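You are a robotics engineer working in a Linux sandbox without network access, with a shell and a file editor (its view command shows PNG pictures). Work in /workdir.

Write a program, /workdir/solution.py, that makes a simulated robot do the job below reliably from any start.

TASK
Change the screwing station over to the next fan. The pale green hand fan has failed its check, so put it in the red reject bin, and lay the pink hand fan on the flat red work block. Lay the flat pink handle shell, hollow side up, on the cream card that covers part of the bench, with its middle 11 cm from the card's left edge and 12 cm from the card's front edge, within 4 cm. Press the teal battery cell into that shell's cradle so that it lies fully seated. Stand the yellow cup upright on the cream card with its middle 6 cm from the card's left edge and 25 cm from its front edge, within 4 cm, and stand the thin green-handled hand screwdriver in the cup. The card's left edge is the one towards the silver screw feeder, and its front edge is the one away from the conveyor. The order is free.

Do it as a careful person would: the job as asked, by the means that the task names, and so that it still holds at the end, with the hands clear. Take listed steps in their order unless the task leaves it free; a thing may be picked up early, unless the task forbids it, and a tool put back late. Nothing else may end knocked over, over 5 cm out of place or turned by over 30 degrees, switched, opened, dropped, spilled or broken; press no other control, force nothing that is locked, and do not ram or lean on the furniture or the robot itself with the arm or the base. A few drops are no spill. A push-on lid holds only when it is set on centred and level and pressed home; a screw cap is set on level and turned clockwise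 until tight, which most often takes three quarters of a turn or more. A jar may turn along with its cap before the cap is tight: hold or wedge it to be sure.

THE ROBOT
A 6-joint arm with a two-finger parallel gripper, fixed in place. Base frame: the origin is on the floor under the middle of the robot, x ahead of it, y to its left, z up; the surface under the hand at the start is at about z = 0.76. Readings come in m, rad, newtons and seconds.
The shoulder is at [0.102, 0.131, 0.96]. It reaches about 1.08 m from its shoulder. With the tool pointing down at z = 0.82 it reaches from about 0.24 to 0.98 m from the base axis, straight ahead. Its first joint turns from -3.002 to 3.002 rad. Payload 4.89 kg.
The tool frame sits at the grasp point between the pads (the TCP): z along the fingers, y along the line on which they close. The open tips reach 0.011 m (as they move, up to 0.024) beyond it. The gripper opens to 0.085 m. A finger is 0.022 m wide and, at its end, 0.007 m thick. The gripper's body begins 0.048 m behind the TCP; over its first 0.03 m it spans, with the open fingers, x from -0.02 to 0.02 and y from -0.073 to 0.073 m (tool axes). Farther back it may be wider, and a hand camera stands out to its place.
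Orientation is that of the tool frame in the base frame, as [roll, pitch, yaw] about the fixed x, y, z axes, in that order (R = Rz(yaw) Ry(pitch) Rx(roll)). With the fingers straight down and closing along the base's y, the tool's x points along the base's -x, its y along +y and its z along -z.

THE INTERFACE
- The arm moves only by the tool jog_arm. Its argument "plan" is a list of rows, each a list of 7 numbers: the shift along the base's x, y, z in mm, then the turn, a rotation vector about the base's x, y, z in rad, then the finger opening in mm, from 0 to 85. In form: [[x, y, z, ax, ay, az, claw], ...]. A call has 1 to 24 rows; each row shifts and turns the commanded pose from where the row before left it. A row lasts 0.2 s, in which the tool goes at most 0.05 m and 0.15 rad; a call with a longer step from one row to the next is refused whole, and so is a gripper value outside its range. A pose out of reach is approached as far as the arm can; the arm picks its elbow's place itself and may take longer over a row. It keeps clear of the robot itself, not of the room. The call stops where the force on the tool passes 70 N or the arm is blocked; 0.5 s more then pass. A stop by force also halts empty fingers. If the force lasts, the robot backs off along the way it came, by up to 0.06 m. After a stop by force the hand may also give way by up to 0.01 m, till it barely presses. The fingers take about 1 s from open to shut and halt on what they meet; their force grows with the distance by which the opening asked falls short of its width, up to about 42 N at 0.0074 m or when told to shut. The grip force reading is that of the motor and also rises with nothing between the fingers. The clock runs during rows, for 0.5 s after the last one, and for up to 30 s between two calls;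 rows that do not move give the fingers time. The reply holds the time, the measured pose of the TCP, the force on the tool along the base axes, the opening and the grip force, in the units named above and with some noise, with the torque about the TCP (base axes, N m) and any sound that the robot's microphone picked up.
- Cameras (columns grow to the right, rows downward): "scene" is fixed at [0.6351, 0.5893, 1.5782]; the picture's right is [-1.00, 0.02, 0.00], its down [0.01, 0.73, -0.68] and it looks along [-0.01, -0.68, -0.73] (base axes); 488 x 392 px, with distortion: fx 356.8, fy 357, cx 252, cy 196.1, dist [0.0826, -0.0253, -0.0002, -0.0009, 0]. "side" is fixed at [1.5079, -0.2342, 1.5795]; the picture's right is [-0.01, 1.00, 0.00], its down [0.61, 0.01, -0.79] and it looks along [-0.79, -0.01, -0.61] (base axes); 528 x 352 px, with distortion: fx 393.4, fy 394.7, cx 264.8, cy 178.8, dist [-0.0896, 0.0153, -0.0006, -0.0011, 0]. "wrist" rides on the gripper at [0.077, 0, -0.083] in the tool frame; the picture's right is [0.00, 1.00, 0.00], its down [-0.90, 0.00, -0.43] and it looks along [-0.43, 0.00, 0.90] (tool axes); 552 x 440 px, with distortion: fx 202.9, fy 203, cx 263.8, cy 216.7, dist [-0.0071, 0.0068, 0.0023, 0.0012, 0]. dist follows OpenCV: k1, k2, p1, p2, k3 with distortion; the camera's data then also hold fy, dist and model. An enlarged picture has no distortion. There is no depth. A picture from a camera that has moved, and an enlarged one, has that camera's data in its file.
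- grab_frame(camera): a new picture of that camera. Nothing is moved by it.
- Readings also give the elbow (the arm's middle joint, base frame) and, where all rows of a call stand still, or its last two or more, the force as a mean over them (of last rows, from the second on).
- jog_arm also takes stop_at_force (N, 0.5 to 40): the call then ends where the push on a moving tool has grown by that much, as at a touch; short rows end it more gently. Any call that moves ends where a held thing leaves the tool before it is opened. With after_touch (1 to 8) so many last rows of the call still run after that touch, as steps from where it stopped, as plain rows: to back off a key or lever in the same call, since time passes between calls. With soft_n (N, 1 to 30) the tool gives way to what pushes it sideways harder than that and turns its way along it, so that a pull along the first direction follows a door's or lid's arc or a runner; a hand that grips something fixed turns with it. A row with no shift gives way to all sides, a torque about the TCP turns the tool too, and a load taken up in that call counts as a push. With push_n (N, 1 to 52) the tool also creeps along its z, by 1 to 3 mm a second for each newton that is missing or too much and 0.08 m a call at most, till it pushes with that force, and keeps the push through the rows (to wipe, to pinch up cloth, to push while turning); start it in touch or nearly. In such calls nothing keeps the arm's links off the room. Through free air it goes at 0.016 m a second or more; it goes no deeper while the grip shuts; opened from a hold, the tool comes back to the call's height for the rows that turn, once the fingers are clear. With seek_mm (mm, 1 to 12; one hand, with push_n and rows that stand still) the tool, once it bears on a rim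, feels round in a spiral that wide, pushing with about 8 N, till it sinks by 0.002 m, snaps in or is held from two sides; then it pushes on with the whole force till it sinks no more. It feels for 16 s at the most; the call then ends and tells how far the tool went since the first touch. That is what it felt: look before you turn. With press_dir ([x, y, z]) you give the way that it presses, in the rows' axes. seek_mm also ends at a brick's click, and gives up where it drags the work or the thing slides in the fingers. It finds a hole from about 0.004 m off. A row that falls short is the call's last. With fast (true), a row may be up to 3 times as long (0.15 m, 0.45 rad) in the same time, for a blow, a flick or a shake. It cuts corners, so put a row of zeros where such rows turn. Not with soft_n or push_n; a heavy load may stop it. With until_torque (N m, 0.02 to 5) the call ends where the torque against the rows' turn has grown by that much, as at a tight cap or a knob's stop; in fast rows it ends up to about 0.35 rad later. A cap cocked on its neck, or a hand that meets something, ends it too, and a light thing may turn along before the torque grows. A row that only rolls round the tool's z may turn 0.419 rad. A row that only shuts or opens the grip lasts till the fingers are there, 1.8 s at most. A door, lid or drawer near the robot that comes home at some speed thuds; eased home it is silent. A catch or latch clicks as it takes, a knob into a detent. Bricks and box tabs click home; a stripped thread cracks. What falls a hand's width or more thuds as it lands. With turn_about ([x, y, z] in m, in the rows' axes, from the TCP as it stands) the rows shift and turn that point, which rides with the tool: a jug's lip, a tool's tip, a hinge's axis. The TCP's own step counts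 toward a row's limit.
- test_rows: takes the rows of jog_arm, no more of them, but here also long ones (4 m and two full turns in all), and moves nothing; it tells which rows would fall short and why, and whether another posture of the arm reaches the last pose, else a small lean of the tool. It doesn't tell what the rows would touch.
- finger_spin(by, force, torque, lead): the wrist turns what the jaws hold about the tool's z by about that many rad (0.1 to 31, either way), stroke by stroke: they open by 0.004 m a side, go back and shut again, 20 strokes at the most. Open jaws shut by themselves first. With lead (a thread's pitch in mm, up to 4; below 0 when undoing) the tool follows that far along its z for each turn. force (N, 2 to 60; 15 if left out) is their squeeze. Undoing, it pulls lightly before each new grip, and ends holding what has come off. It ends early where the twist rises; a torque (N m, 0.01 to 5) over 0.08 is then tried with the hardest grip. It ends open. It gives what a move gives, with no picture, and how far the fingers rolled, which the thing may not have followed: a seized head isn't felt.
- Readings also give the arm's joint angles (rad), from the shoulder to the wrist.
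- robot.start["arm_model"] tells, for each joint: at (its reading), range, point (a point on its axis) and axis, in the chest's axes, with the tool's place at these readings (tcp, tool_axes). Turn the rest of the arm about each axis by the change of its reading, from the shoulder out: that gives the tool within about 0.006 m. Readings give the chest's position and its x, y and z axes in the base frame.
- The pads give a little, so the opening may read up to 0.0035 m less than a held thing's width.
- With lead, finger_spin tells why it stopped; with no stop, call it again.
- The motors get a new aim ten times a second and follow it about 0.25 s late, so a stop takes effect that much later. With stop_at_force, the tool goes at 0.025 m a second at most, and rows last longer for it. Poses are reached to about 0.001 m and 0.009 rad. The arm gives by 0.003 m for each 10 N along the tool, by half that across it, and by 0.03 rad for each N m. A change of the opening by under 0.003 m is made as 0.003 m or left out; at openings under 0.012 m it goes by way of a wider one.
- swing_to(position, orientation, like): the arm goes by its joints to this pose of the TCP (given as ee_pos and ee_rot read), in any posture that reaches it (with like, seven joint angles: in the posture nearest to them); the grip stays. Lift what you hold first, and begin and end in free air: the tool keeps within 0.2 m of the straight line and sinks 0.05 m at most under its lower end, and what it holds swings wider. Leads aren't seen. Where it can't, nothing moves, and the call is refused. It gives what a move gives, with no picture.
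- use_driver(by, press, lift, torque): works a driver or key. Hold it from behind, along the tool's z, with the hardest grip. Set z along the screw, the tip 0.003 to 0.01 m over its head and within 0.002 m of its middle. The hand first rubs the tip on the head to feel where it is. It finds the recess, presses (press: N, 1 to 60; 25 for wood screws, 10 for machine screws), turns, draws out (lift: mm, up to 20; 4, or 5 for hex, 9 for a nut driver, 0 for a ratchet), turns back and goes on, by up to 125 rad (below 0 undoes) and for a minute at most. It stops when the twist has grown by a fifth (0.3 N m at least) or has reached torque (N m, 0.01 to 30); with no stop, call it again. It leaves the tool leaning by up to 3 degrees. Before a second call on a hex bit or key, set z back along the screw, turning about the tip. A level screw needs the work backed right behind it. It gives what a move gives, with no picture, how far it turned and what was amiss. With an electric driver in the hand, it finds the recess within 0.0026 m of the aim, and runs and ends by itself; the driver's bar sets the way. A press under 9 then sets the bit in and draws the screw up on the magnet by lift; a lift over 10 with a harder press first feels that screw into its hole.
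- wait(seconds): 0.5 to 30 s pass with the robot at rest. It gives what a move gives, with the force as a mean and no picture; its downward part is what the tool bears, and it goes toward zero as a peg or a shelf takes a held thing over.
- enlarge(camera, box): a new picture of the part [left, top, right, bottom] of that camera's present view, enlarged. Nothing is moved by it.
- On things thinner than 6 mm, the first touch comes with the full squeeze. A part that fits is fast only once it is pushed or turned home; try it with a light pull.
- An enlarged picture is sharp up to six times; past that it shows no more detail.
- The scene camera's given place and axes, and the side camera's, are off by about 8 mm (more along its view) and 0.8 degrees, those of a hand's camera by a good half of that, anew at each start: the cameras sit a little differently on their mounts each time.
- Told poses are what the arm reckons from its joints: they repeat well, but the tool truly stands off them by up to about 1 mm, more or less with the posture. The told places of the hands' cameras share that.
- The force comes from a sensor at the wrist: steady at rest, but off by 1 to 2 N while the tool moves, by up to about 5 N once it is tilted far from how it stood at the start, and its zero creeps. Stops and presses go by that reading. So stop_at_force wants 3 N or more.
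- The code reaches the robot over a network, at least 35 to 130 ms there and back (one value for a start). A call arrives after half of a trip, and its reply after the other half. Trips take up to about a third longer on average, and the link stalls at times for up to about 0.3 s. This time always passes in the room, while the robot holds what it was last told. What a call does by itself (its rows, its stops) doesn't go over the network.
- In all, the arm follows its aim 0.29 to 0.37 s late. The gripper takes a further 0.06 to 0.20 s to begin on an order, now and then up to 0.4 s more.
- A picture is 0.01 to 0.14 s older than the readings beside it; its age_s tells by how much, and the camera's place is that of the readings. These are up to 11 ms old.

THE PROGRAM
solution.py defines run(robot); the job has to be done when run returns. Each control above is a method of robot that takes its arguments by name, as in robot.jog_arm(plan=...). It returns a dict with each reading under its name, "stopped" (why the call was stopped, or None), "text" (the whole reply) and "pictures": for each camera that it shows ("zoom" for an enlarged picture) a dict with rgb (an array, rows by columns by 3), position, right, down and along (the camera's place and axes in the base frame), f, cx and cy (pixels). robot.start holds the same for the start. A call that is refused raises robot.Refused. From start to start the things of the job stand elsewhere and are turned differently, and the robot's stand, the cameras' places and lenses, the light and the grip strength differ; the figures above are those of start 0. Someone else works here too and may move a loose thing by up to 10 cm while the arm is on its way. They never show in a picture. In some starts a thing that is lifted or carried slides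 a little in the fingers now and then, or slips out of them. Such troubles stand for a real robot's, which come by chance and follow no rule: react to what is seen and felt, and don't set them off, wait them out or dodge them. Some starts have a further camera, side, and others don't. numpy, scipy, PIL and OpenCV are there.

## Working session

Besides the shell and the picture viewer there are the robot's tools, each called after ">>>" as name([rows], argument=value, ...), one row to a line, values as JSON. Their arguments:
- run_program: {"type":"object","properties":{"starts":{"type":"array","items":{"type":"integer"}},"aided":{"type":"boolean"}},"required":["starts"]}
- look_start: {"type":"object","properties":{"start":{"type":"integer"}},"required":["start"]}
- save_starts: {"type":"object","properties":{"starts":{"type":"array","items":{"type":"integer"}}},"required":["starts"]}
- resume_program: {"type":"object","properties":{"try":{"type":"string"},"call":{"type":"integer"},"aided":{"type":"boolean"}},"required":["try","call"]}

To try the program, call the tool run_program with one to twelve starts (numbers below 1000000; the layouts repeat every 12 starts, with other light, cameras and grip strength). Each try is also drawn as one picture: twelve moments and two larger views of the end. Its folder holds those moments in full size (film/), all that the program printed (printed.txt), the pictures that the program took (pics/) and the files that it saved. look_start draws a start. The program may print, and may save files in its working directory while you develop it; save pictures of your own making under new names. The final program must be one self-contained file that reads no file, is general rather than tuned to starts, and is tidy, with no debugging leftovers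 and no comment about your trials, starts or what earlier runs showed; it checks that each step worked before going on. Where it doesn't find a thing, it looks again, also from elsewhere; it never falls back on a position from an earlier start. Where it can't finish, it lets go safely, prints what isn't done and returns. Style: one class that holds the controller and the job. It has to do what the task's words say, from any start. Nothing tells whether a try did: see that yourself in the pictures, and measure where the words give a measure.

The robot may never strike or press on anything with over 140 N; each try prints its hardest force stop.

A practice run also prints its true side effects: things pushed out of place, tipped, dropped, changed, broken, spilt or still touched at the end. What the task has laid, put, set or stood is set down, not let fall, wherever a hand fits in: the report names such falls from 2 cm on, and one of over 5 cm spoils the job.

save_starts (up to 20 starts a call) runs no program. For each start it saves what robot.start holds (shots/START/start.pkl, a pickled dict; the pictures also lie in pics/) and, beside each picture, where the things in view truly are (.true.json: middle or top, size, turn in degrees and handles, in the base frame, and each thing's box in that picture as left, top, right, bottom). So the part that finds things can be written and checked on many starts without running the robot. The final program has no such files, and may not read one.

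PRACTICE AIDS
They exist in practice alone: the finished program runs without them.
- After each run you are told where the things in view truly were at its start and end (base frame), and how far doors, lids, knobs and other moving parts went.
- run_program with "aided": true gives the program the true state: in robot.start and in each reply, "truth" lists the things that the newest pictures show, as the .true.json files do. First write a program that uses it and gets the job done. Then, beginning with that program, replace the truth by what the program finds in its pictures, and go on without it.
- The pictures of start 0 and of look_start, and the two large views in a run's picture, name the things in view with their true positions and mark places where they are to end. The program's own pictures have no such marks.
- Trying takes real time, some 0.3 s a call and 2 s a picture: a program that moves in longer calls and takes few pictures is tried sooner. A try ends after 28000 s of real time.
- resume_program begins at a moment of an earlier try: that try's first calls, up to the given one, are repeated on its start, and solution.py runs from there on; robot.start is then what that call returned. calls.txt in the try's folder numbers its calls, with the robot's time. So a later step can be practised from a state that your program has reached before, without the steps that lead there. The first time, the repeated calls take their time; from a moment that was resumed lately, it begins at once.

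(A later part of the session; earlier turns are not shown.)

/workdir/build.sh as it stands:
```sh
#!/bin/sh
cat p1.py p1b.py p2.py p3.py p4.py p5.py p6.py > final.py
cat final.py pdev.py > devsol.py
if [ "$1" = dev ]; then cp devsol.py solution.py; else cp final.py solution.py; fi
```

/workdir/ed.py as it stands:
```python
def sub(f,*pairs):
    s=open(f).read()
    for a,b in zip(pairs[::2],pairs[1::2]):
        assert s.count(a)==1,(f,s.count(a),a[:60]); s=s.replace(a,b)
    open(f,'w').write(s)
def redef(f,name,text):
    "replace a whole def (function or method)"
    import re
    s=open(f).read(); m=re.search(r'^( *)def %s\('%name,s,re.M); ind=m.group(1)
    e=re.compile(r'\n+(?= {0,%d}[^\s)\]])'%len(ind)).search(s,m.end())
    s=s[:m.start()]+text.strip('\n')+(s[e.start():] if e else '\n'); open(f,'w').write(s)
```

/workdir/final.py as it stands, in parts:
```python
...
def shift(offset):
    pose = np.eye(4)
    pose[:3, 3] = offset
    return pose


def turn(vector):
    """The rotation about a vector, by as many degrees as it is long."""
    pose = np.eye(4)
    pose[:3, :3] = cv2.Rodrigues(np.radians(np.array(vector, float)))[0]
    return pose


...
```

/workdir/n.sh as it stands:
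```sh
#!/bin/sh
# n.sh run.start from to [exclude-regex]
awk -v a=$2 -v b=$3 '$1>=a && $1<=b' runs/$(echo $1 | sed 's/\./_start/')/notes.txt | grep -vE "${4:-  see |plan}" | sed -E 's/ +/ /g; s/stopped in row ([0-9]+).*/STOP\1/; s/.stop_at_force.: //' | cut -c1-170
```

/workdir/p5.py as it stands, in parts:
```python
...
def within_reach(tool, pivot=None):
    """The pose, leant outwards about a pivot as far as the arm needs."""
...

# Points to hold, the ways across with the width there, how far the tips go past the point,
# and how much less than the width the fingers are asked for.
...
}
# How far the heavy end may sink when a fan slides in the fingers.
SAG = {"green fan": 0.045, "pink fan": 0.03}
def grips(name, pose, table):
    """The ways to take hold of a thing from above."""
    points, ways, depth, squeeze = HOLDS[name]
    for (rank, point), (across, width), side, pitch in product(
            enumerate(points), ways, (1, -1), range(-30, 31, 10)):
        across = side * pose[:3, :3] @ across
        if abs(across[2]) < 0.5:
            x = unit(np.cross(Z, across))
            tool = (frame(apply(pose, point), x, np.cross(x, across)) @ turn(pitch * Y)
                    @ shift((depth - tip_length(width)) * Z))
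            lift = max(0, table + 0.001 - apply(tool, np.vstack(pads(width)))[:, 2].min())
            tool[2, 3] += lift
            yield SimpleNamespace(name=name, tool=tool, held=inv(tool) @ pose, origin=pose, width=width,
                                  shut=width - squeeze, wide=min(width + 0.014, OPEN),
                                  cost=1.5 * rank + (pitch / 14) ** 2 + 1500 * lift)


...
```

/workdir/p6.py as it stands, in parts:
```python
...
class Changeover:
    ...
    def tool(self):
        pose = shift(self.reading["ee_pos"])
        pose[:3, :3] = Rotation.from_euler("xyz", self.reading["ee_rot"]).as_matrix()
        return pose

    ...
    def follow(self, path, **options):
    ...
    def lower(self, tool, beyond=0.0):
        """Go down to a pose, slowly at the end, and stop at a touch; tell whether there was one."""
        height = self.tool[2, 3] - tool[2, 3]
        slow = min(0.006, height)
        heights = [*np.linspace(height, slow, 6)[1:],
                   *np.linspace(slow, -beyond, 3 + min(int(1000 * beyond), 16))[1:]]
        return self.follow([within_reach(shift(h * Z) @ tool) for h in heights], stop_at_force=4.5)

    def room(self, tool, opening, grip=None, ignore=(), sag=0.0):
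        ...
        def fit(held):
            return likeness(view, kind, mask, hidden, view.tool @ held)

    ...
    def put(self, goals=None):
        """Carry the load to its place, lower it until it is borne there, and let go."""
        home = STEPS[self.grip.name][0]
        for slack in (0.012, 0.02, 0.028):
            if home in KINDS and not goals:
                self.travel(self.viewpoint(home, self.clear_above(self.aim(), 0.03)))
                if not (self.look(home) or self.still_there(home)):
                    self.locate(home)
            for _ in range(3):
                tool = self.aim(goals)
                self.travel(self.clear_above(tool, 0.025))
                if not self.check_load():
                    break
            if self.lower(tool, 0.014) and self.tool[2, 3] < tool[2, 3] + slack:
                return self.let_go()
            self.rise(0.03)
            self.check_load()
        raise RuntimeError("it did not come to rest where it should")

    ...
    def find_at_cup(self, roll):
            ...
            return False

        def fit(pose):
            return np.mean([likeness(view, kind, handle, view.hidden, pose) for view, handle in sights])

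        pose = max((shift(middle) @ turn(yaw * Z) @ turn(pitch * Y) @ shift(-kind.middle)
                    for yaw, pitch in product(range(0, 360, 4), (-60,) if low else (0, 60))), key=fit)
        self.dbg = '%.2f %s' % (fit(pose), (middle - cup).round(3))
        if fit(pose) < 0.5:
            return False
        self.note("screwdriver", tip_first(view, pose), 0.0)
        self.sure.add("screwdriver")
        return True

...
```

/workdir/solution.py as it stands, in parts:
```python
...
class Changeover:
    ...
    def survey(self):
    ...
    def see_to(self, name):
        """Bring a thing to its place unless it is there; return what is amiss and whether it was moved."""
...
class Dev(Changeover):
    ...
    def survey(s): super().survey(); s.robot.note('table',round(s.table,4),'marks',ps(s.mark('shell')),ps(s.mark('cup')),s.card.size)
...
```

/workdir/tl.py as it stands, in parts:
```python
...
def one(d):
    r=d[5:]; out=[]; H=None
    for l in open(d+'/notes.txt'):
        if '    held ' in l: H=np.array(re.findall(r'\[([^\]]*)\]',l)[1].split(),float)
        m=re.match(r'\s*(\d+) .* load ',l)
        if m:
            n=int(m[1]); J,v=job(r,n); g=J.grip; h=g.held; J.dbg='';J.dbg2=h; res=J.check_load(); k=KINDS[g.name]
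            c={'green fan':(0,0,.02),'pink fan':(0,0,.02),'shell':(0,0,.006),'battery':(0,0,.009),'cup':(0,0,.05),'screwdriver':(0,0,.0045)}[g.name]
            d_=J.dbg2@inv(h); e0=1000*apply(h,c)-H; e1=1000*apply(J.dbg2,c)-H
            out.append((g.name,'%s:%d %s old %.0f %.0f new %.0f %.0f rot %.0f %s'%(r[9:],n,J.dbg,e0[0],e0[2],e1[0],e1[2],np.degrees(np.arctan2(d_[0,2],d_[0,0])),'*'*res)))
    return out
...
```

```bash
cd /workdir && cat p1.py p1b.py
```

```text
"""Change the screwing station over to the next fan.

Every thing is a few convex solids and a colour. It is found by fitting the
outline of those solids to the wrist camera's pictures, and the same solids
serve to choose grips and paths that keep clear of everything else.
Poses are 4 x 4 matrices, lengths are in m and angles in degrees.
"""
from contextlib import suppress
from functools import lru_cache
from itertools import product
from types import SimpleNamespace

import cv2
import numpy as np
from numpy.linalg import inv, norm
from scipy import ndimage
from scipy.spatial import ConvexHull, cKDTree
from scipy.spatial.transform import Rotation

X, Y, Z = np.eye(3)


# ---------------------------------------------------------------- geometry

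def shift(offset):
    pose = np.eye(4)
    pose[:3, 3] = offset
    return pose


def turn(vector):
    """The rotation about a vector, by as many degrees as it is long."""
    pose = np.eye(4)
    pose[:3, :3] = cv2.Rodrigues(np.radians(np.array(vector, float)))[0]
    return pose


def about(point, vector):
    return shift(point) @ turn(vector) @ shift(-point)


def frame(origin, x, z):
    return np.vstack([np.column_stack([x, np.cross(z, x), z, origin]), [0, 0, 0, 1]])


def apply(pose, points):
    return np.asarray(points) @ pose[:3, :3].T + pose[:3, 3]


def placed(pose, solids):
    return [apply(pose, solid) for solid in solids]


def unit(vectors):
    return vectors / (norm(vectors, axis=-1, keepdims=True) + 1e-12)


def heading(vector):
    return np.degrees(np.arctan2(vector[1], vector[0]))


def angle_between(a, b):
    return np.degrees(np.arccos(np.clip(unit(a) @ unit(b), -1, 1)))


def swing(a, b):
    """The shortest rotation vector that takes one direction to another."""
    return unit(np.cross(a, b) + 1e-9 * X) * angle_between(a, b)


def box(x, y, z):
    return np.array(list(product(x, y, z)), float)


def rounded(axis, levels, centres=((0, 0, 0),), sides=16):
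    """The corners of a solid made of circles: (place along the axis, radius) at each centre."""
    angles = np.linspace(0, 2 * np.pi, sides, endpoint=False)[:, None]
    ring = np.cos(angles) * np.roll(axis, 1) + np.sin(angles) * np.roll(axis, 2)
    return np.vstack([centre + place * axis + radius * ring
                      for centre in np.array(centres, float) for place, radius in levels])



def make_body(solids):
    """Convex solids, with points along their edges and the planes of their faces."""
    hulls = [ConvexHull(solid) for solid in solids]
    points = [hull.points[hull.vertices] for hull in hulls]
    for hull in hulls:
        for face, corner in product(range(len(hull.simplices)), range(3)):
            other = hull.neighbors[face, corner]
            if other > face and hull.equations[face, :3] @ hull.equations[other, :3] < 0.999:
                a, b = hull.points[np.delete(hull.simplices[face], corner)]
                points.append(np.linspace(a, b, int(norm(a - b) / 0.007) + 2)[1:-1])
    planes = [np.unique(hull.equations.round(5), axis=0) for hull in hulls]
    corners = np.vstack(solids)
    return SimpleNamespace(solids=solids, corners=corners, points=np.vstack(points),
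                           low=corners.min(0), high=corners.max(0), planes=np.vstack(planes),
                           starts=np.cumsum([0] + [len(part) for part in planes[:-1]]))


def clearance(body, pose, other, other_pose, enough=0.03):
    """The gap between two bodies, up to what is enough; below zero where they overlap."""
    gap = enough
    ours, theirs = apply(pose, body.corners), apply(other_pose, other.corners)
    if max(*(ours.min(0) - theirs.max(0)), *(theirs.min(0) - ours.max(0))) > enough:
        return gap
    for a, b, relative in ((body, other, inv(other_pose) @ pose), (other, body, inv(pose) @ other_pose)):
        points = apply(relative, a.points)
        points = points[((points > b.low - enough) & (points < b.high + enough)).all(1)]
        if len(points):
            beyond = points @ b.planes[:, :3].T + b.planes[:, 3]
            gap = min(gap, np.maximum.reduceat(beyond, b.starts, axis=1).min())
    return gap

# ---------------------------------------------------------------- the hand

OPEN = 0.085
CAMERA = shift([0.077, 0, -0.0821]) @ turn(-25.5 * Y) @ turn(90 * Z)


def tip_length(opening):
    """How far the finger tips reach beyond the tool's origin."""
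    return np.sqrt(0.0571 ** 2 - (opening / 2 - 0.006) ** 2) - 0.033


def pads(opening):
    tip, inner = tip_length(opening), opening / 2
    centres = box([-0.007, 0.007], [0], [tip - 0.004, tip - 0.0335])
    pad = rounded(Y, [(inner, 0.004), (inner + 0.0065, 0.004)], centres, sides=12)
    return [pad, pad * [1, -1, 1]]


def hand_solids(opening):
    """Pads, finger links, palm, wrist, camera and the box opposite it, in the tool's frame."""
    tip, inner = tip_length(opening), opening / 2
    knuckle = (0, 0.058 + 0.08 * opening, -0.066 - 0.29 * opening)
    finger = [box([-0.0075, 0.0075], [inner + 0.006, inner + 0.0135], [tip - 0.045, tip - 0.005]),
              rounded(X, [(-0.0135, 0.006), (0.0135, 0.006)],
                      [knuckle, (0, inner + 0.027, tip - 0.051), (0, inner + 0.01, tip - 0.04)], 8),
              rounded(X, [(-0.0195, 0.006), (0.0195, 0.006)],
                      [(0, 0.0127, -0.08), (0, inner + 0.007, tip - 0.045)], 8)]
    camera = [(x, y, z) for y in (-0.013, 0.013) for x, z in
              [(0.035, -0.13), (0.099, -0.108), (0.089, -0.085), (0.066, -0.095)]]
    return [*pads(opening), *finger, *(part * [1, -1, 1] for part in finger),
            np.vstack([box([-0.016, 0.016], [-0.02, 0.02], [-0.0505]),
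                       box([-0.02, 0.02], [-0.042, 0.042], [-0.085, -0.105])]),
            rounded(Z, [(-0.105, 0.038), (-0.24, 0.05)], sides=12),
            box([-0.055, -0.032], [-0.02, 0.02], [-0.123, -0.085]), np.array(camera)]


# ---------------------------------------------------------------- the things
# Each has its origin under its middle, on the surface that it rests on.

FAN_HINGE = np.array([0.048, 0, 0.02])


def fan_solids(fold):
    """A fan on the narrow side of its handle, with its head towards x."""
    handle = rounded(Z, [(0, 0.012), (0.04, 0.012)], [(-0.0445, 0, 0), (0.0455, 0, 0)])
    head = rounded(Y, [(-0.031, 0.027), (0.031, 0.029)], [(0.089, 0, 0.02)])
    return [handle, apply(about(FAN_HINGE, -fold * Z), head)]


def shell_solids():
    body = rounded(Z, [(0, 0.003), (0.012, 0.005)], box([-0.0545, 0.044], [-0.015, 0.015], [0]), 8)
    lug = rounded(Y, [(0.009, 0.007), (0.0185, 0.007)], [(0.0525, 0, 0.007)], 8)
    return [body, lug, lug * [1, -1, 1]]


def battery_solids():
    return [rounded(X, [(-0.0325, 0.009), (0.0325, 0.009)], [0.009 * Z])]


def cup_solids():
    return [rounded(Z, [(0, 0.029), (0.1, 0.0365)], sides=24)]


def screwdriver_solids():
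    return [rounded(X, [(-0.0775, 0.005), (-0.031, 0.005)], [0.0045 * Z], 12),
            rounded(X, [(-0.031, 0.0015), (0.0775, 0.0015)], [0.0045 * Z], 6)]


def bin_solids():
    """Two sides, the back, the low front and the floor."""
    length, width = [-0.1175, 0.1175], [-0.074, 0.074]
    side = box(length, [0.069, 0.074], [0, 0.125])
    return [side, side * [1, -1, 1], box([-0.1175, -0.104], width, [0, 0.125]),
            box([0.111, 0.1175], width, [0, 0.062]), box(length, width, [0, 0.004])]


def block_solids():
    return [box([-0.066, 0.066], [-0.0745, 0.0745], [0, 0.03])]


def feeder_solids():
    return [box([-0.09, 0.09], [-0.06, 0.06], [0, 0.1]), box([-0.09, 0], [-0.06, 0.06], [0, 0.155])]


def electric_driver_solids():
    """The body, and room on either side for its bit, its cord and its start lever."""
    return [rounded(X, [(-0.085, 0.017), (0, 0.021), (0.085, 0.017)], [0.019 * Z], 8),
            np.vstack([box([-0.18, 0.18], [0], [0, 0.02]), box([-0.06, 0.06], [-0.034, 0.034], [0, 0.03])])]


def resting_poses(corners, weight, downs):
    """How a thing with its weight at this point settles when laid with these sides down."""
    faces = ConvexHull(corners - weight).equations
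    nearest = [faces[np.where(faces[:, :3] @ down > 0.9, faces[:, 3], -1).argmax()] for down in downs]
    turns = [turn(swing(face[:3], -Z)) for face in nearest]
    return [shift(-apply(pose, corners)[:, 2].min() * Z) @ pose for pose in turns]


def make_kind(solids, colours, coloured_solids=None, yaws=360, rests=()):
    """A thing: its body, its main and further colours, and the ways that it may lie."""
    body, shown = make_body(solids), make_body(solids[:coloured_solids])
    return SimpleNamespace(body=body, colours=colours, shown=shown.solids,
                           middle=(shown.low + shown.high) / 2, length=max(shown.high - shown.low),
                           around=box(*np.c_[body.low - 0.015, body.high + 0.015]),
                           dots=shown.points[::len(shown.points) // 100 + 1],
                           yaws=range(0, yaws, 15), rests=[np.eye(4), *rests])


def fan_kind(fold, *colours):
    solids = fan_solids(fold)
    weight = (solids[0].mean(0) + solids[1].mean(0)) / 2
    rests = resting_poses(np.vstack(solids), weight, [-Z, Z, -Y, Y])
    return make_kind(solids, [*colours, "glare", "trim grey"], rests=rests)


# From tall to flat, so that each is known before it can hide another.
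KINDS = {
    "feeder": make_kind(feeder_solids(), ["silver", "steel", "glare"]),
    "bin": make_kind(bin_solids(), ["red"]),
    "cup": make_kind(cup_solids(), ["yellow"], yaws=1),
    "electric driver": make_kind(electric_driver_solids(), ["blue"], 1, yaws=180),
    "block": make_kind(block_solids(), ["brick red", "pink", "glare"], yaws=180),
    "green fan": fan_kind(0, "pale green", "green shade", "green sheen"),
    "pink fan": fan_kind(40, "pink"),
    "battery": make_kind(battery_solids(), ["teal", "teal shade"], yaws=180),
    "screwdriver": make_kind(screwdriver_solids(), ["green"], 1, yaws=180),
    "shell": make_kind(shell_solids(), ["pink", "glare"]),
}
```

```bash
cd /workdir && cat p2.py p3.py p4.py
```

```text
# ---------------------------------------------------------------- pictures

def project(view, points):
    local = apply(view.inverse, points)
    return view.centre + view.f * local[..., :2] / np.maximum(local[..., 2:], 0.004)


def on_plane(view, pixels, height):
    """Where the rays through these pixels meet a level plane."""
    flat = (np.asarray(pixels, float) - view.centre) / view.f
    rays = np.c_[flat, np.ones(len(flat))] @ view.pose[:3, :3].T
    eye = view.pose[:3, 3]
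    return eye + rays * ((height - eye[2]) / np.minimum(rays[:, 2:], -0.05))


def posed(view, pose):
    """The same picture, taken to be seen from this camera pose."""
    return SimpleNamespace(**{**vars(view), "pose": pose, "inverse": inv(pose)})


def make_view(picture):
    """A picture without distortion, with its camera's stated pose."""
    rgba = cv2.cvtColor(np.ascontiguousarray(picture["rgb"], np.uint8), cv2.COLOR_RGB2RGBA)
    f, cx, cy = picture["f"], picture["cx"], picture["cy"]
    if picture.get("dist") is not None:
        lens = np.array([[f, 0, cx], [0, picture.get("fy", f), cy], [0, 0, 1]])
        plain = np.array([[f, 0, cx], [0, f, cy], [0, 0, 1]])
        rgba = cv2.undistort(rgba, lens, np.array(picture["dist"], float), None, plain)
    pose = shift(picture["position"])
    axes = np.column_stack([picture["right"], picture["down"], picture["along"]])
    pose[:3, :3] = Rotation.from_matrix(axes).as_matrix()
    view = SimpleNamespace(rgb=rgba[..., :3].copy(), hidden=rgba[..., 3] < 255,
                           f=f, centre=np.array([cx, cy]) - 0.5)
    return posed(view, pose)


def silhouette(view, solids):
    canvas = np.zeros(view.hidden.shape, np.uint8)
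    for solid in solids:
        if apply(view.inverse, solid)[:, 2].max() > 0.02:
            corners = np.clip(project(view, solid), -8000, 8000)
            cv2.fillConvexPoly(canvas, cv2.convexHull(np.int32(corners * 4)), 1, shift=2)
    return canvas > 0


def grow(mask, pixels):
    size = 2 * int(round(pixels)) + 1
    return cv2.dilate(np.uint8(mask), np.ones((size, size))) > 0


def sample(image, pixels, outside):
    return ndimage.map_coordinates(image, [pixels[..., 1], pixels[..., 0]], order=0, cval=outside)


def mask_edges(mask, hidden):
    """The visible edge points of a mask and their outward normals."""
    rows, columns = np.nonzero(mask & grow(~mask, 1) & ~grow(hidden, 2))
    soft = cv2.GaussianBlur(np.float32(mask), (0, 0), 1.5)
    slopes = [cv2.Sobel(soft, -1, 1, 0)[rows, columns], cv2.Sobel(soft, -1, 0, 1)[rows, columns]]
    normals = -unit(np.column_stack(slopes))
    return np.c_[columns, rows] + 0.5 * normals, normals


def outline(view, solids, hidden):
    """Points on the solids' visible outline: two corners, the share between them, the normal."""
    pixels = project(view, np.vstack(solids))
    bounds = np.cumsum([0] + [len(solid) for solid in solids])
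    rings = [a + cv2.convexHull(np.float32(pixels[a:b]), returnPoints=False).ravel()
             for a, b in zip(bounds, bounds[1:])]
    first, second = np.concatenate(rings), np.concatenate([np.roll(r, -1) for r in rings])
    sides = pixels[second] - pixels[first]
    normals = unit(sides[:, ::-1] * [1, -1])
    walked = np.r_[0, np.cumsum(norm(sides, axis=1))]
    steps = np.interp(np.linspace(0, walked[-1], 400, endpoint=False), walked, range(len(walked)))
    side, share = np.int64(steps), (steps % 1)[:, None]
    points = pixels[first[side]] + share * sides[side]
    beyond = points @ normals.T - (normals * pixels[first]).sum(1)
    starts = np.cumsum([0] + [len(ring) for ring in rings[:-1]])
    covered = np.maximum.reduceat(beyond, starts, axis=1).min(1) < -0.3
    keep = ~covered & (sample(np.uint8(hidden), points, 1) == 0)
    return first[side[keep]], second[side[keep]], share[keep], normals[side[keep]]


def fit_outline(view, edges, hidden, build, guess, spread, rounds=12):
    """Adjust build's parameters until its outline lies on the edges; spread is how far each may be off."""
    places, normals = edges
    guess, spread = np.array(guess, float), np.array(spread, float)
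    values = guess.copy()
    tree = cKDTree(np.c_[places, 25 * normals])
    for tolerance in np.geomspace(25, 1, rounds):
        first, second, share, facing = outline(view, build(values), hidden)
        if len(first) < 10:
            break
        trials = [values, *(values + np.diag(spread / 500))]
        corners = project(view, np.array([np.vstack(build(trial)) for trial in trials]))
        points = corners[:, first] * (1 - share) + corners[:, second] * share
        gap, nearest = tree.query(np.c_[points[0], 25 * facing])
        errors = ((points - places[nearest]) * facing).sum(2)
        weights = 1 / (1 + (errors[0] / tolerance) ** 2) / (1 + (gap / (6 + 3 * tolerance)) ** 4)
        slopes = (errors[1:] - errors[0]) * 500
        stiffness = 10 * tolerance ** 2
        values -= spread * np.linalg.solve(
            (slopes * weights) @ slopes.T + stiffness * np.eye(len(values)),
            (slopes * weights) @ errors[0] + stiffness * (values - guess) / spread)
    return values



# ---------------------------------------------------------------- finding things
# Ranges of log(red / green) and log(blue / green), with the card as white, and a least brightness.

COLOURS = {
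    "cream": ((-0.06, 0.07), (-0.09, 0.05), 70),
    "silver": ((-0.14, 0.03), (0.075, 0.6), 0),
    "steel": ((-0.06, 0.12), (-0.08, 0.075), 50),
    "pale green": ((-0.36, -0.07), (-0.16, 0.0), 100),
    "green shade": ((-0.3, 0.1), (-0.2, -0.025), 45),
    "green sheen": ((-0.3, -0.06), (0.0, 0.1), 185),
    "pink": ((0.055, 0.45), (0.0, 0.2), 45),
    "teal": ((-5, -0.62), (-0.09, 0.13), 85),
    "teal shade": ((-5, -0.42), (-0.12, 0.15), 15),
    "green": ((-5, -0.45), (-0.7, -0.12), 20),
    "blue": ((-5, -0.6), (0.14, 0.45), 30),
    "yellow": ((-0.02, 0.45), (-4, -0.25), 25),
    "red": ((0.45, 4), (-0.06, 0.3), 20),
    "deep red": ((0.95, 4), (-0.25, 0.3), 15),
    "brick red": ((0.12, 0.9), (-0.35, -0.01), 20),
    "glare": ((-0.3, 0.1), (0.05, 0.25), 205),
    "trim grey": ((-0.25, 0.05), (0.08, 0.3), 95),
}


def in_colours(view, white):
    """The view with a mask for each of the colours."""
    smooth = cv2.GaussianBlur(np.float32(view.rgb), (0, 0), 0.8) * np.float32(white[1] / white)
    red, green, blue = np.log(cv2.split(smooth + 4))
    tints = cv2.merge([red - green, blue - green, smooth.max(2)])
    view.masks = {name: cv2.medianBlur(cv2.inRange(tints, (a, c, least), (b, d, 999)), 3) > 0
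                  for name, ((a, b), (c, d), least) in COLOURS.items()}
    view.masks["red"] |= view.masks["deep red"]
    view.masks["glare"] |= cv2.medianBlur(view.rgb.max(2), 3) > 249
    return view


def pixels_per_metre(view, point):
    return view.f / max(apply(view.inverse, point)[2], 0.05)


def small_parts(mask, area):
    _, labels, stats, _ = cv2.connectedComponentsWithStats(np.uint8(mask), connectivity=4)
    return mask & (stats[:, cv2.CC_STAT_AREA] < area)[labels]


def largest_part(mask):
    labels, _ = ndimage.label(mask)
    return labels == 1 + np.bincount(labels.ravel(), minlength=2)[1:].argmax()


def mask_of(view, kind, hidden, size):
    """The pixels that may show a thing so many pixels long, with its glare, trim and holes."""
    main, *further = (view.masks[colour] & ~hidden for colour in kind.colours)
    mask = np.any([main, *(small_parts(part, 0.3 * size ** 2) for part in further)], axis=0)
    if further:
        mask = ~grow(~grow(mask, 1 + size / 150), 1 + size / 150)
    count, labels = cv2.connectedComponents(np.uint8(mask))
    mask &= (ndimage.mean(main, labels, range(count)) > 0.15)[labels]
    return mask | small_parts(ndimage.binary_fill_holes(mask) & ~mask, 0.2 * size ** 2)


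def likeness(view, kind, mask, hidden, pose):
    """From 0 to 1: how well the thing at this pose fills the mask and ends where the mask does."""
    shape = silhouette(view, placed(pose, kind.shown))
    seen = shape & ~hidden
    around = grow(shape, 2 + 0.2 * np.sqrt(shape.sum())) & mask & ~hidden
    if (seen & view.masks[kind.colours[0]]).sum() < max(0.22 * seen.sum(), 15):
        return 0.0
    return (seen & grow(mask, 1)).sum() / (seen | around).sum()


def share_in_view(view, kind, hidden, pose):
    return 1 - sample(np.float32(hidden), project(view, apply(pose, kind.dots)), 1).mean()


def rough_poses(view, kind, blob, hidden, spot, support):
    """The few resting poses near a spot that cover a blob best."""
    size = kind.length * pixels_per_metre(view, spot)
    reward = np.where(grow(blob, 0.03 * size), 1, np.where(hidden, 0, -1))
    reward = cv2.GaussianBlur(np.float32(reward), (0, 0), 0.5 + 0.02 * size)
    steps = np.linspace(-0.3, 0.3, 9) * kind.length
    found = []
    for rest in kind.rests:
        ring = []
        for yaw in kind.yaws:
            pose = turn(yaw * Z) @ rest
            places = spot - apply(pose, kind.middle) + box(steps, steps, [0])
            places[:, 2] = support(places)
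            scores = sample(reward, project(view, apply(pose, kind.dots) + places[:, None]), 0).mean(1)
            ring.append((scores.max(), shift(places[scores.argmax()]) @ pose))
        peaks = ndimage.maximum_filter1d([score for score, _ in ring], 5, mode="wrap")
        found += [entry for entry, peak in zip(ring, peaks) if entry[0] >= peak]
    found.sort(key=lambda entry: -entry[0])
    return [pose for score, pose in found[:3 + len(kind.rests)] if score > max(0.1, found[0][0] - 0.25)]


def refine(view, kind, edges, hidden, pose):
    """Slide and turn a resting thing until its outline fits."""
    middle = apply(pose, kind.middle)

    def moved(values):
        return shift([*values[:2], 0]) @ about(middle, values[2] * Z) @ pose

    return moved(fit_outline(view, edges, hidden, lambda values: placed(moved(values), kind.shown),
                             np.zeros(3), [0.05, 0.05, 30]))


def tip_first(view, pose):
    """The screwdriver's pose, turned to the end of its handle from which a thin line runs."""
    if abs(pose[2, 0]) > 0.5:
        return pose
    grey = view.rgb.max(2)
    width = 2 * int(0.006 * pixels_per_metre(view, pose[:3, 3])) + 3
    lines = cv2.dilate(cv2.absdiff(grey, cv2.medianBlur(grey, width)), np.ones((width // 2 + 1,) * 2))
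    lines = np.where(view.hidden, -1.0, lines)

    def contrast(way):
        shaft = apply(way, np.linspace([-0.022, 0, 0.0045], [0.05, 0, 0.0045], 20))
        values = sample(lines, project(view, shaft), -1)
        return np.median([15, 15, *values[values >= 0]])

    return max(pose, pose @ about(KINDS["screwdriver"].middle, 180 * Z), key=contrast)


def detect(view, kind, mask, hidden, table, support, allowed, poses):
    """The pose, of those given and those that the mask suggests, that fits best, and its score."""
    main = mask & view.masks[kind.colours[0]]
    size = kind.length * view.f / (view.pose[2, 3] - table)
    count, labels, _, centres = cv2.connectedComponentsWithStats(
        np.uint8(grow(~grow(~mask, 0.02 * size), 0.1 * size)))
    for label, spot in zip(range(1, count), on_plane(view, centres[1:], table + kind.middle[2])):
        area = silhouette(view, placed(shift(spot - kind.middle), kind.shown)).sum()
        if allowed(spot) and main[labels == label].sum() > max(0.12 * area, 15):
            poses = poses + rough_poses(view, kind, mask, hidden, spot, support)
    edges = mask_edges(mask, hidden)
    best = None, 0.0
    for pose in poses if len(edges[0]) > 10 else []:
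        if apply(pose, kind.body.corners)[:, 2].min() < table - 0.004:
            continue
        pose = refine(view, kind, edges, hidden, pose)
        share = share_in_view(view, kind, hidden, pose)
        score = likeness(view, kind, mask, hidden, pose) - 0.4 * (1 - share)
        if score > best[1] and allowed(apply(pose, kind.middle)):
            best = pose, score
    return best


# ---------------------------------------------------------------- the card

CELL = 0.005
GRID = np.dstack([*np.mgrid[-1.2:1.3:CELL, -1.3:1.3:CELL], np.zeros((500, 520))])


def from_above(view, image, height):
    """A picture laid out on the cells of a level plane."""
    pixels = np.clip(project(view, GRID + height * Z), -9, 9999)
    return cv2.remap(np.float32(image), np.float32(pixels), None, cv2.INTER_LINEAR)


def pale_spots(view, height):
    """The middles of the three brightest wide patches within reach."""
    red, green, blue = cv2.split(np.float32(view.rgb))
    warmth = from_above(view, (2 * np.minimum(red, green) - blue / 2) * ~view.hidden, height)
    warmth = cv2.erode(cv2.medianBlur(warmth, 5), np.ones((19, 19))) * (norm(GRID, axis=2) < 1.05)
    for _ in range(3):
        spot = GRID[ndimage.maximum_position(warmth)]
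        yield spot + height * Z
        warmth *= norm(GRID - spot, axis=2) > 0.3


def measure_card(view, height):
    """The card: its colour, a bare place on it, its size and a frame at its middle.

    The frame's x points to the conveyor. None where there is no card.
    """
    spot = next(pale_spots(view, height))
    patch = silhouette(view, [spot + box([-0.04, 0.04], [-0.04, 0.04], [0])]) & ~view.hidden
    if not patch.any():
        return None
    white = np.median(view.rgb[patch], axis=0) + 0.5
    masks = in_colours(view, white).masks
    pale = masks["cream"] & (view.rgb[..., 1] > 0.6 * white[1])
    cream = from_above(view, pale, height) > 0.5
    labels, count = ndimage.label(grow(~grow(~grow(cream, 1), 8), 7))
    if not count:
        return None
    card = labels == 1 + np.bincount(labels.ravel())[1:].argmax()
    card = (labels > 0) & ndimage.binary_propagation(card, mask=grow(labels > 0, 2))
    middle, size, yaw = cv2.minAreaRect(np.float32(GRID[card][:, :2]))
    belt = GRID[from_above(view, masks["green"] & ~view.hidden, height) > 0.5]
    ways = [(shift([*middle, height]) @ turn((yaw + 90 * k) * Z), np.roll(size, k)) for k in range(4)]
    belts = [(abs(apply(inv(pose), belt)[:, :2] - [size[0] / 2 + 0.12, 0]) < 0.12).all(1).sum()
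             for pose, size in ways]
    pose, size = ways[np.argmax(belts)]
    room = ndimage.distance_transform_edt(cream & card) * CELL
    bare = GRID[ndimage.maximum_position(room * (norm(GRID, axis=2) < 0.92))] + height * Z
    rim = grow(card, 3) & ~card
    whole = (from_above(view, ~view.hidden, height)[rim].mean() > 0.85 and min(size) > 0.28
             and max(belts) > 100 and card.sum() * CELL ** 2 > 0.7 * size[0] * size[1])
    return SimpleNamespace(white=view.rgb[pale].mean(0), frame=pose, size=size, bare=bare,
                           whole=whole, left=1)
```

```bash
cd /workdir && ls runs | tail -14; grep -h find_at_cup runs/010*/notes.txt | awk '{print $4,$5}' | sort | uniq -c | tr '\n' ';'; echo; grep -E "TROUBLE|SLID|MOVED|HEARD" runs/010*/notes.txt | sed -E 's/runs\/010_start//; s/\/notes.txt//; s/ +/ /g' | cut -c1-170 | grep -v click | head -90
```

```text
009_start58
009_start59
010_start60
010_start61
010_start62
010_start63
010_start64
010_start65
010_start66
010_start67
010_start68
010_start69
010_start70
010_start71
      1 True 0.52;      1 True 0.58;      1 True 0.59;      1 True 0.60;      1 True 0.61;      3 True 0.62;      1 True 0.63;      1 True 0.65;      5 True 0.67;      1 True 0.68;      1 True 0.69;      1 True 0.71;      1 True 0.72;      2 True 0.73;      2 True 0.77;
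60: 55 130.0 TROUBLE it did not come to rest where it should
60: 77 181.9 truth green fan [0.818, 0.121, 0.787] 148.0 4 MOVED 12
61: 54 114.4 truth green fan [0.955, 0.125, 0.787] -113.0 3 MOVED 14
61:150 305.3 held screwdriver [0.786, -0.516, 0.957] 58.0 22 [-55.7 -1.3 19.4] SLID [-2.3 -0.8 -0.5]
62: 45 96.5 truth green fan [0.981, 0.284, 0.787] -34.0 4 MOVED 17
63: 35 74.8 held green fan [0.87, 0.249, 0.977] -75.0 8 [15.8 -0.2 22. ] SLID [0.1 0. 2. ]
63: 41 89.9 held green fan [0.87, 0.252, 0.789] -75.0 2 [14.7 -0.1 25.3] SLID [-1.1 0.3 3.4]
63: 57 132.7 TROUBLE it did not come to rest where it should
63: 78 186.8 held green fan [0.868, 0.25, 0.788] -74.0 3 [15.9 -0.2 18.5] SLID [-0.1 0.1 -3.1]
63: 94 226.2 TROUBLE it did not come to rest where it should
63:134 322.0 TROUBLE it did not come to rest where it should
63:174 418.4 TROUBLE it did not come to rest where it should
63:185 441.9 TROUBLE there is no clear way to bring it there
63:188 446.0 TROUBLE there is no clear way to bring it there
63:191 450.0 TROUBLE there is no clear way to bring it there
63:194 454.1 TROUBLE there is no clear way to bring it there
63:199 461.9 TROUBLE there is no clear way to bring it there
63:202 469.9 TROUBLE there is no clear way to bring it there
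63:205 477.2 TROUBLE there is no clear way to bring it there
63:208 485.0 TROUBLE there is no clear way to bring it there
63:222 509.7 held battery [0.508, -0.251, 0.769] 14.0 90 [28.3 25.5 90. ] SLID [34.3 25.4 69.4]
63:222 509.7 TROUBLE the battery slipped out of the fingers
63:227 516.4 TROUBLE there is no clear way to bring it there
63:230 520.2 TROUBLE there is no clear way to bring it there
63:233 524.0 TROUBLE there is no clear way to bring it there
63:309 693.9 TROUBLE it did not come to rest where it should
64: 40 88.0 truth green fan [0.919, 0.136, 0.787] 165.0 3 MOVED 11
65: 41 91.9 truth green fan [0.948, 0.265, 0.787] -31.0 3 MOVED 10
66: 54 112.8 truth green fan [0.995, 0.184, 0.787] 38.0 3 MOVED 11
66: 88 181.9 held shell [0.634, -0.461, 0.812] 105.0 1 [ 0. -0.7 23.7] SLID [0.5 0.4 3.9]
66: 99 200.1 truth battery [0.55, -0.262, 0.769] 55.0 90 MOVED 85
67: 55 111.4 truth green fan [0.946, 0.173, 0.787] 175.0 3 MOVED 10
68: 41 91.0 truth green fan [0.898, 0.3, 0.787] -101.0 3 MOVED 15
68:119 242.1 held cup [0.73, -0.479, 0.83] 118.0 1 [ 0.4 0.7 50.7] SLID [0.9 1.7 9.5]
69: 48 96.9 truth green fan [0.938, 0.188, 0.787] -20.0 3 MOVED 10
70: 47 97.7 truth green fan [0.994, 0.07, 0.787] 12.0 3 MOVED 10
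70: 81 162.2 held shell [0.633, -0.527, 0.766] 75.0 0 [ 3.4 -2.4 49.9] SLID [ 4.4 -2. 30. ]
70: 81 162.2 TROUBLE the shell slipped out of the fingers
70:142 272.3 held screwdriver [0.701, -0.507, 0.91] 130.0 64 [-57.4 -0.3 19.7] SLID [-2. -0.5 0. ]
71: 50 109.7 truth green fan [0.983, 0.13, 0.787] 48.0 3 MOVED 10
71:105 215.5 held battery [0.665, -0.437, 0.773] -13.0 95 [-7. 0.3 23.5] SLID [0. 0.1 2.1]
```

```bash
cd /workdir && ./n.sh 010.63 20 75 | head -90
```

```text
 21 44.1 jog 13 [0.6846, 0.0805, 1.041] F [0.1, -0.1, -0.1] g 85.0 0.0851 0.0 
 21 44.1 truth bin [0.877, 0.218, 0.822] -164.0 0 
 23 47.9 jog 11 [0.8723, 0.218, 1.062] F [0.0, 0.0, 0.1] g 85.0 0.0851 0.0 
 24 47.9 SEE bin True (0.8788 0.2186 0.7605 y105.7 p-0 t0) 0.99 d2.0
 24 47.9 table 0.7605 marks (0.6046 -0.4251 0.7605 y-45.0 p-0 t0) (0.7319 -0.4817 0.7605 y-45.0 p-0 t0) [0.43840623 0.59043413]
 24 47.9 locate green fan
 25 52.5 jog 17 [0.7919, -0.2028, 0.9649] F [0.3, 0.3, 0.7] g 85.0 0.0851 0.0 
 26 52.5 SEE green fan True (0.8122 -0.1786 0.7905 y-135.2 p-0 t0) 0.90 d2.7
 26 52.5 is_done green fan False
 26 52.5 pick green fan
 27 57.9 jog 15 [0.8228, -0.1683, 0.8996] F [0.2, 0.0, 0.5] g 85.0 0.0851 0.0 
 28 57.9 SEE green fan True (0.8127 -0.1769 0.7905 y-134.6 p-0 t0) 0.86 d1.7
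 29 62.6 jog 5 [0.8222, -0.1672, 0.86] F [0.4, 0.4, 0.3] g 38.0 0.0384 0.0 
 30 63.5 jog 1 [0.8221, -0.1672, 0.8603] F [0.3, 0.4, 0.4] g 38.0 0.0384 0.1 
 31 63.5 still green fan True
 32 65.7 jog 7 {4.5} [0.8229, -0.1664, 0.831] F [0.2, 0.3, 0.7] g 38.0 0.0384 0.0 
 33 67.0 jog 1 [0.8228, -0.1663, 0.83] F [0.1, -0.6, 0.4] g 12.0 0.0239 21.5 
 34 69.1 jog 7 [0.8228, -0.1665, 0.9109] F [0.3, 0.4, -1.4] g 12.0 0.0239 21.8 
 34 69.1 held green fan [0.812, -0.178, 0.891] -134.0 0 [15.7 -0.2 20. ] 
 34 69.1 put
 35 74.8 jog 24 [0.8661, 0.2626, 1.0001] F [0.2, 0.1, -0.9] g 12.0 0.0239 21.8 
 35 74.8 held green fan [0.87, 0.249, 0.977] -75.0 8 [15.8 -0.2 22. ] SLID [0.1 0. 2. ]
 36 74.8 SEE bin True (0.8788 0.2186 0.7605 y105.7 p-0 t0) 0.99 kept
 37 77.0 jog 4 [0.8667, 0.2631, 0.996] F [0.2, 0.4, -1.4] g 12.0 0.0239 22.4 
 37 77.0 held green fan [0.871, 0.249, 0.973] -75.0 8 [16.3 -0.3 21.9] 
 38 77.0 load green fan True [ 3.7 -0. 5.2] -5.9 0.79 0.91
 39 79.0 jog 5 [0.865, 0.2666, 1.0014] F [0.4, 0.3, -1.0] g 12.0 0.0239 21.4 
 39 79.0 held green fan [0.87, 0.251, 0.98] -74.0 3 [15.8 -0.4 21.9] 
 40 79.0 load green fan False [ 0. 0. -0.] 0.0 0.91 0.91
 41 89.9 jog 21 {4.5} [0.8657, 0.2672, 0.8136] F [-0.1, 1.3, 2.3] g 12.0 0.0239 22.1 
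 41 89.9 held green fan [0.87, 0.252, 0.789] -75.0 2 [14.7 -0.1 25.3] SLID [-1.1 0.3 3.4]
 42 93.2 jog 13 [0.8653, 0.2672, 0.9981] F [0.2, 0.3, -1.8] g 12.0 0.0239 22.0 
 42 93.2 held green fan [0.87, 0.252, 0.974] -75.0 1 [15. -0.5 24.6] 
 43 93.2 load green fan False [ 0. 0. -0.] 0.0 0.90 0.91
 44 95.8 jog 8 [0.8894, 0.18, 1.0357] F [0.2, 0.6, -1.3] g 12.0 0.0239 21.9 
 44 95.8 held green fan [0.894, 0.165, 1.011] -75.0 1 [14.8 -0.4 25.2] 
 45 95.8 SEE bin True (0.8772 0.2193 0.7605 y105.8 p-0 t0) 0.85 d1.8
 46 98.8 jog 8 [0.8638, 0.2676, 1.0014] F [0.5, 0.3, -1.3] g 12.0 0.0239 21.3 
 46 98.8 held green fan [0.868, 0.252, 0.977] -74.0 1 [15.3 0.2 24.9] 
 47 98.8 load green fan False [ 0. 0. -0.] 0.0 0.90 0.91
 48 109.7 jog 21 {4.5} [0.8635, 0.2668, 0.8126] F [0.5, 1.2, 2.2] g 12.0 0.0239 22.3 
 48 109.7 held green fan [0.868, 0.251, 0.788] -74.0 3 [15.4 0. 25.3] 
 49 113.0 jog 13 [0.8632, 0.2676, 0.9999] F [0.2, 0.2, -1.6] g 12.0 0.0239 21.8 
 49 113.0 held green fan [0.868, 0.252, 0.975] -74.0 2 [15.5 -0.3 25.4] 
 50 113.0 load green fan False [ 0. 0. -0.] 0.0 0.89 0.91
 51 115.6 jog 8 [0.8884, 0.1805, 1.035] F [0.1, 0.3, -1.5] g 12.0 0.0239 21.8 
 51 115.6 held green fan [0.893, 0.165, 1.01] -74.0 2 [15.3 -0.2 25.5] 
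 52 115.6 SEE bin True (0.8769 0.2193 0.7605 y105.9 p-0 t0) 0.85 d0.3
 53 118.5 jog 8 [0.8627, 0.2681, 1.0019] F [0.4, 0.1, -0.8] g 12.0 0.0239 21.6 
 53 118.5 held green fan [0.867, 0.253, 0.977] -74.0 2 [14.9 0. 25.4] 
 54 118.5 load green fan False [ 0. 0. -0.] 0.0 0.89 0.91
 55 129.4 jog 21 {4.5} [0.8638, 0.2669, 0.8129] F [-0.1, 0.9, 2.5] g 12.0 0.0239 21.9 
 55 129.4 held green fan [0.868, 0.251, 0.788] -74.0 3 [15.4 0.3 25.6] 
 56 132.7 jog 13 [0.8628, 0.2675, 0.9987] F [0.5, 0.5, -1.8] g 12.0 0.0239 22.3 
 56 132.7 held green fan [0.867, 0.252, 0.974] -74.0 2 [15.3 0.1 25.2] 
 57 132.7 load green fan False [ 0. 0. -0.] 0.0 0.89 0.91
 57 132.7 TROUBLE it did not come to rest where it should
 58 134.6 jog 5 [0.8637, 0.2668, 1.0384] F [0.5, 0.6, -1.4] g 12.0 0.0239 22.5 
 58 134.6 held green fan [0.868, 0.252, 1.014] -74.0 2 [14.6 0. 24.9] 
 58 134.6 put
 59 140.2 jog 24 [0.8214, -0.161, 0.9107] F [0.3, 0.7, -0.8] g 12.0 0.0239 21.6 
 59 140.2 held green fan [0.813, -0.176, 0.887] -120.0 6 [14.7 -0.1 25.3] 
 60 140.2 load green fan False [ 0. 0. -0.] 0.0 0.93 0.96
 61 144.9 jog 21 {4.5} [0.8223, -0.161, 0.8391] F [0.2, 0.7, 1.5] g 12.0 0.0239 21.8 STOP11
 61 144.9 held green fan [0.814, -0.176, 0.816] -120.0 6 [14.8 -0.4 24.7] 
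 61 144.9 let_go
 62 146.2 jog 1 [0.8221, -0.1611, 0.8388] F [0.4, 0.7, 0.6] g 38.0 0.0384 0.2 
 62 146.2 truth green fan [0.815, -0.178, 0.811] -123.0 4 
 63 147.8 jog 5 [0.8219, -0.1612, 0.8792] F [0.1, 0.8, 0.3] g 38.0 0.0384 0.0 
 63 147.8 locate green fan
 64 152.2 jog 18 [0.7979, -0.2031, 0.9635] F [0.3, 0.3, 0.4] g 85.0 0.0851 0.2 
 65 152.2 SEE green fan True (0.8142 -0.1775 0.7905 y-122.9 p-0 t0) 0.88 d4.2
 65 152.2 is_done green fan False
 65 152.2 pick green fan
 66 158.0 jog 17 [0.8211, -0.1655, 0.9004] F [0.2, 0.1, 0.6] g 85.0 0.0851 0.1 
 67 158.0 SEE green fan True (0.8144 -0.1759 0.7905 y-122.9 p-0 t0) 0.89 d1.6
 68 161.7 jog 5 [0.8224, -0.1648, 0.86] F [0.6, 0.4, 0.3] g 38.0 0.0384 0.1 
 69 162.6 jog 1 [0.8223, -0.1648, 0.8601] F [0.3, 0.4, 0.3] g 38.0 0.0384 0.1 
 70 162.6 still green fan True
 71 164.8 jog 7 {4.5} [0.8217, -0.164, 0.83] F [0.3, 0.6, 0.6] g 38.0 0.0384 0.1 
 72 166.1 jog 1 [0.8216, -0.164, 0.8303] F [0.1, 0.2, 1.3] g 12.0 0.0239 21.6 
 72 166.1 truth green fan [0.813, -0.177, 0.811] -122.0 1 
 73 168.2 jog 7 [0.8224, -0.1639, 0.9103] F [-0.1, 0.5, -1.8] g 12.0 0.0239 21.6 
 73 168.2 held green fan [0.814, -0.177, 0.891] -123.0 1 [15.6 0.1 19.3] 
 73 168.2 put
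 74 173.9 jog 24 [0.8635, 0.2639, 1.0002] F [0.4, 0.3, -0.7] g 12.0 0.0239 21.5 
 74 173.9 held green fan [0.867, 0.25, 0.978] -75.0 8 [15.8 0.3 21.2] 
 75 173.9 SEE bin True (0.8769 0.2193 0.7605 y105.9 p-0 t0) 0.85 kept
```

```bash
cd /workdir && cat > e1.py <<'EOF'
from ed import *
sub('p6.py',
'''        return self.follow([within_reach(shift(h * Z) @ tool) for h in heights], stop_at_force=4.5)
''','''        force = self.reading["wrist_force"][2]
        stopped = self.follow([within_reach(shift(h * Z) @ tool) for h in heights], stop_at_force=4.5)
        return stopped or self.reading["wrist_force"][2] > force + 3
''',
'''            if self.lower(tool, 0.014) and self.tool[2, 3] < tool[2, 3] + slack:
''','''            borne = self.lower(tool, 0.014) or self.lower(self.tool, 0.014)
            if borne and self.tool[2, 3] < tool[2, 3] + slack:
''',
'if fit(pose) < 0.5:','if fit(pose) < 0.45:')
s=open('p5.py').read()
a=s.index('# Points to hold, the ways'); b=s.index('# How far the heavy end')
s=s[:a]+'''# The holds (cost, point, the way across and the width there), how far the tips go past the point,
# and how much less than the width the fingers are asked for.
FAN_HOLDS = [(cost, (x, 0, 0.02), across, width) for cost, x in ((0, -0.014), (1.5, -0.032))
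             for across, width in ((Y, 0.024), (Z, 0.04))]
BATTERY_HOLDS = [(250 * abs(x), (x, 0, 0.009), Y, 0.018) for x in (0, -0.006, 0.006)]
HOLDS = {
    "green fan": (FAN_HOLDS, 0.004, 0.012),
    "pink fan": (FAN_HOLDS, 0.011, 0.012),
    "shell": ([(60 * abs(x), (x, 0, 0.007), Y, 0.04) for x in (0, -0.03, 0.03)], 0.005, 0.006),
    "battery": ([*BATTERY_HOLDS, (6, (0, 0, 0.013), X, 0.065)], 0.005, 0.01),
    "screwdriver": ([(cost, (x, 0, 0.005), Y, 0.01) for cost, x in ((0, -0.056), (1.5, -0.064), (3, -0.048))],
                    0.004, 0.01),
    "cup": ([(0, (0, 0, 0.097), turn(yaw * Z)[:3, 0], 0.073) for yaw in range(0, 180, 20)], 0.022, 0.0055),
}
'''+s[b:]
open('p5.py','w').write(s)
sub('p5.py','''    points, ways, depth, squeeze = HOLDS[name]
    for (rank, point), (across, width), side, pitch in product(
            enumerate(points), ways, (1, -1), range(-30, 31, 10)):
''','''    holds, depth, squeeze = HOLDS[name]
    for (cost, point, across, width), side, pitch in product(holds, (1, -1), range(-30, 31, 10)):
''','cost=1.5 * rank +','cost=cost +')
EOF
python3 e1.py; grep -n "pick battery" runs/010_start6[1245]/notes.txt; ./n.sh 010.61 92 125 | head -60; cat runs/010_start61/calls.txt | sed -n 95,100p
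```

```text
runs/010_start61/notes.txt:163: 95  197.0 pick battery
runs/010_start62/notes.txt:159: 88  183.0 pick battery
runs/010_start64/notes.txt:153: 82  168.9 pick battery
runs/010_start65/notes.txt:155: 84  178.3 pick battery
 92 193.5 jog 15 [0.6394, -0.4603, 0.9182] F [-0.6, 0.1, -0.6] g 85.0 0.0851 0.1 
 93 193.5 SEE shell True (0.6404 -0.4592 0.7620 y14.4 p1 t1) 0.99 d1.1
 93 193.5 is_done shell True
 93 193.5 locate battery
 94 197.0 jog 12 [0.6041, -0.1971, 0.9241] F [-0.5, -0.3, 0.3] g 85.0 0.0851 0.0 
 95 197.0 SEE battery True (0.6004 -0.1958 0.7603 y133.8 p-0 t0) 0.97 d4.1
 95 197.0 is_done battery False
 95 197.0 pick battery
 96 199.4 jog 6 [0.5967, -0.1912, 0.8582] F [-0.5, -0.4, 0.1] g 85.0 0.0851 0.1 
 97 199.4 SEE battery True (0.6001 -0.1956 0.7603 y133.7 p-0 t0) 0.97 d0.4
 98 202.3 jog 5 [0.5961, -0.1912, 0.8186] F [-0.4, -0.3, 0.1] g 32.0 0.0319 0.0 
 99 203.2 jog 1 [0.5961, -0.1912, 0.8185] F [-0.7, -0.1, 0.1] g 32.0 0.0319 0.0 
100 203.2 still battery True
101 205.5 jog 7 {4.5} [0.5963, -0.1916, 0.7882] F [-0.8, -0.2, 0.3] g 32.0 0.0319 0.1 
102 207.1 jog 1 [0.5963, -0.1916, 0.7882] F [-0.9, -0.2, 0.6] g 8.0 0.0176 37.0 
103 208.8 jog 5 [0.5961, -0.1912, 0.8282] F [-0.5, -0.6, -1.0] g 8.0 0.0176 36.9 
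103 208.8 held battery [0.6, -0.195, 0.809] 44.0 90 [-5.4 0.3 19.2] 
103 208.8 put
104 212.8 jog 16 [0.7077, -0.4418, 0.8625] F [-0.9, 0.4, -0.2] g 8.0 0.0176 36.7 
104 212.8 held battery [0.713, -0.44, 0.843] 104.0 91 [-5.8 0.3 19.5] 
105 212.8 SEE shell True (0.6413 -0.4599 0.7603 y14.9 p-0 t0) 0.98 d2.1
106 215.6 jog 8 [0.6206, -0.4655, 0.8288] F [-0.3, -0.6, 0.0] g 8.0 0.0176 36.4 
106 215.6 held battery [0.627, -0.463, 0.81] 105.0 90 [-6.8 0.8 18.8] 
106 215.6 load battery False [0. 0. 0.] 0.0 
107 219.2 jog 21 {4.5} [0.6211, -0.4649, 0.7904] F [-0.4, 0.2, 1.3] g 8.0 0.0176 36.6 STOP14
107 219.2 held battery [0.627, -0.463, 0.772] 105.0 90 [-6.2 0.4 18.4] 
107 219.2 let_go
108 220.3 jog 1 [0.6212, -0.4649, 0.7906] F [-0.1, 0.9, 0.9] g 22.0 0.0224 0.0 
108 220.3 truth shell [0.641, -0.46, 0.766] 15.0 0 
109 222.1 jog 5 [0.6212, -0.4654, 0.83] F [-0.4, -0.5, -0.7] g 22.0 0.0224 0.1 
109 222.1 locate battery
110 225.8 jog 15 [0.627, -0.4634, 0.9238] F [-0.5, -0.4, -0.5] g 85.0 0.0851 0.1 
111 225.8 SEE battery True (0.6270 -0.4662 0.7603 y15.4 p-0 t0) 0.97 d3.4
112 225.8 SEE shell True (0.6407 -0.4618 0.7603 y15.2 p-0 t0) 0.98 d1.9
112 225.8 press_battery
113 231.2 jog 15 [0.6275, -0.4664, 0.834] F [-0.8, -0.5, 0.5] g 0.0 0.0 33.1 
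114 232.2 jog 1 [0.6275, -0.4665, 0.834] F [-0.8, -0.7, 0.4] g 0.0 0.0 33.0 
115 235.3 jog 11 {4.5} [0.6267, -0.4658, 0.803] F [-0.4, 0.1, 1.2] g 0.0 0.0 32.6 STOP11
116 238.3 jog 10 {'push_n': 28} [0.6267, -0.4658, 0.8028] F [-5.4, 4.4, 28.6] g 0.0 0.0 33.8 
117 240.0 jog 5 [0.6264, -0.4656, 0.8293] F [-0.8, -0.7, 0.0] g 0.0 0.0 33.0 
117 240.0 locate battery
118 243.8 jog 15 [0.6267, -0.466, 0.9242] F [-0.4, -0.3, -0.3] g 85.0 0.0851 0.0 
119 243.8 SEE battery True (0.6273 -0.4659 0.7603 y15.4 p-0 t0) 0.97 d0.5
120 243.8 SEE shell True (0.6411 -0.4615 0.7603 y15.2 p-0 t0) 0.97 d0.5
120 243.8 is_done battery True
120 243.8 is_done battery True
120 243.8 locate cup
121 248.6 jog 17 [0.7004, -0.0452, 1.0298] F [-0.5, -0.5, 0.2] g 85.0 0.0851 0.0 
122 248.6 SEE cup True (0.7005 -0.0448 0.7603 y0.3 p-0 t0) 0.97 d0.1
122 248.6 is_done cup False
122 248.6 pick cup
123 252.2 jog 7 [0.7007, -0.0447, 0.9207] F [-0.7, -0.1, 0.2] g 85.0 0.0851 0.0 
124 252.2 SEE cup True (0.6995 -0.0447 0.7603 y-1.0 p-0 t0) 0.98 d1.0
125 255.3 jog 4 [0.6995, -0.0448, 0.9006] F [-0.1, 0.1, 0.4] g 85.0 0.0851 0.0 
95 197.1 s enlarge
96 199.4 s jog_arm
97 199.4 s enlarge
98 202.3 s jog_arm
99 203.2 s jog_arm
100 203.3 s enlarge
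```

```bash
cd /workdir && ./build.sh dev && cat >> solution.py <<'EOF'
HOLDS["battery"]=(HOLDS["battery"][0][-1:],*HOLDS["battery"][1:])
def _run(s):
    s.survey()
    for n in ('shell','battery'): print(n,s.see_to(n))
Dev.run=_run
EOF
echo ok
```

```text
ok
```

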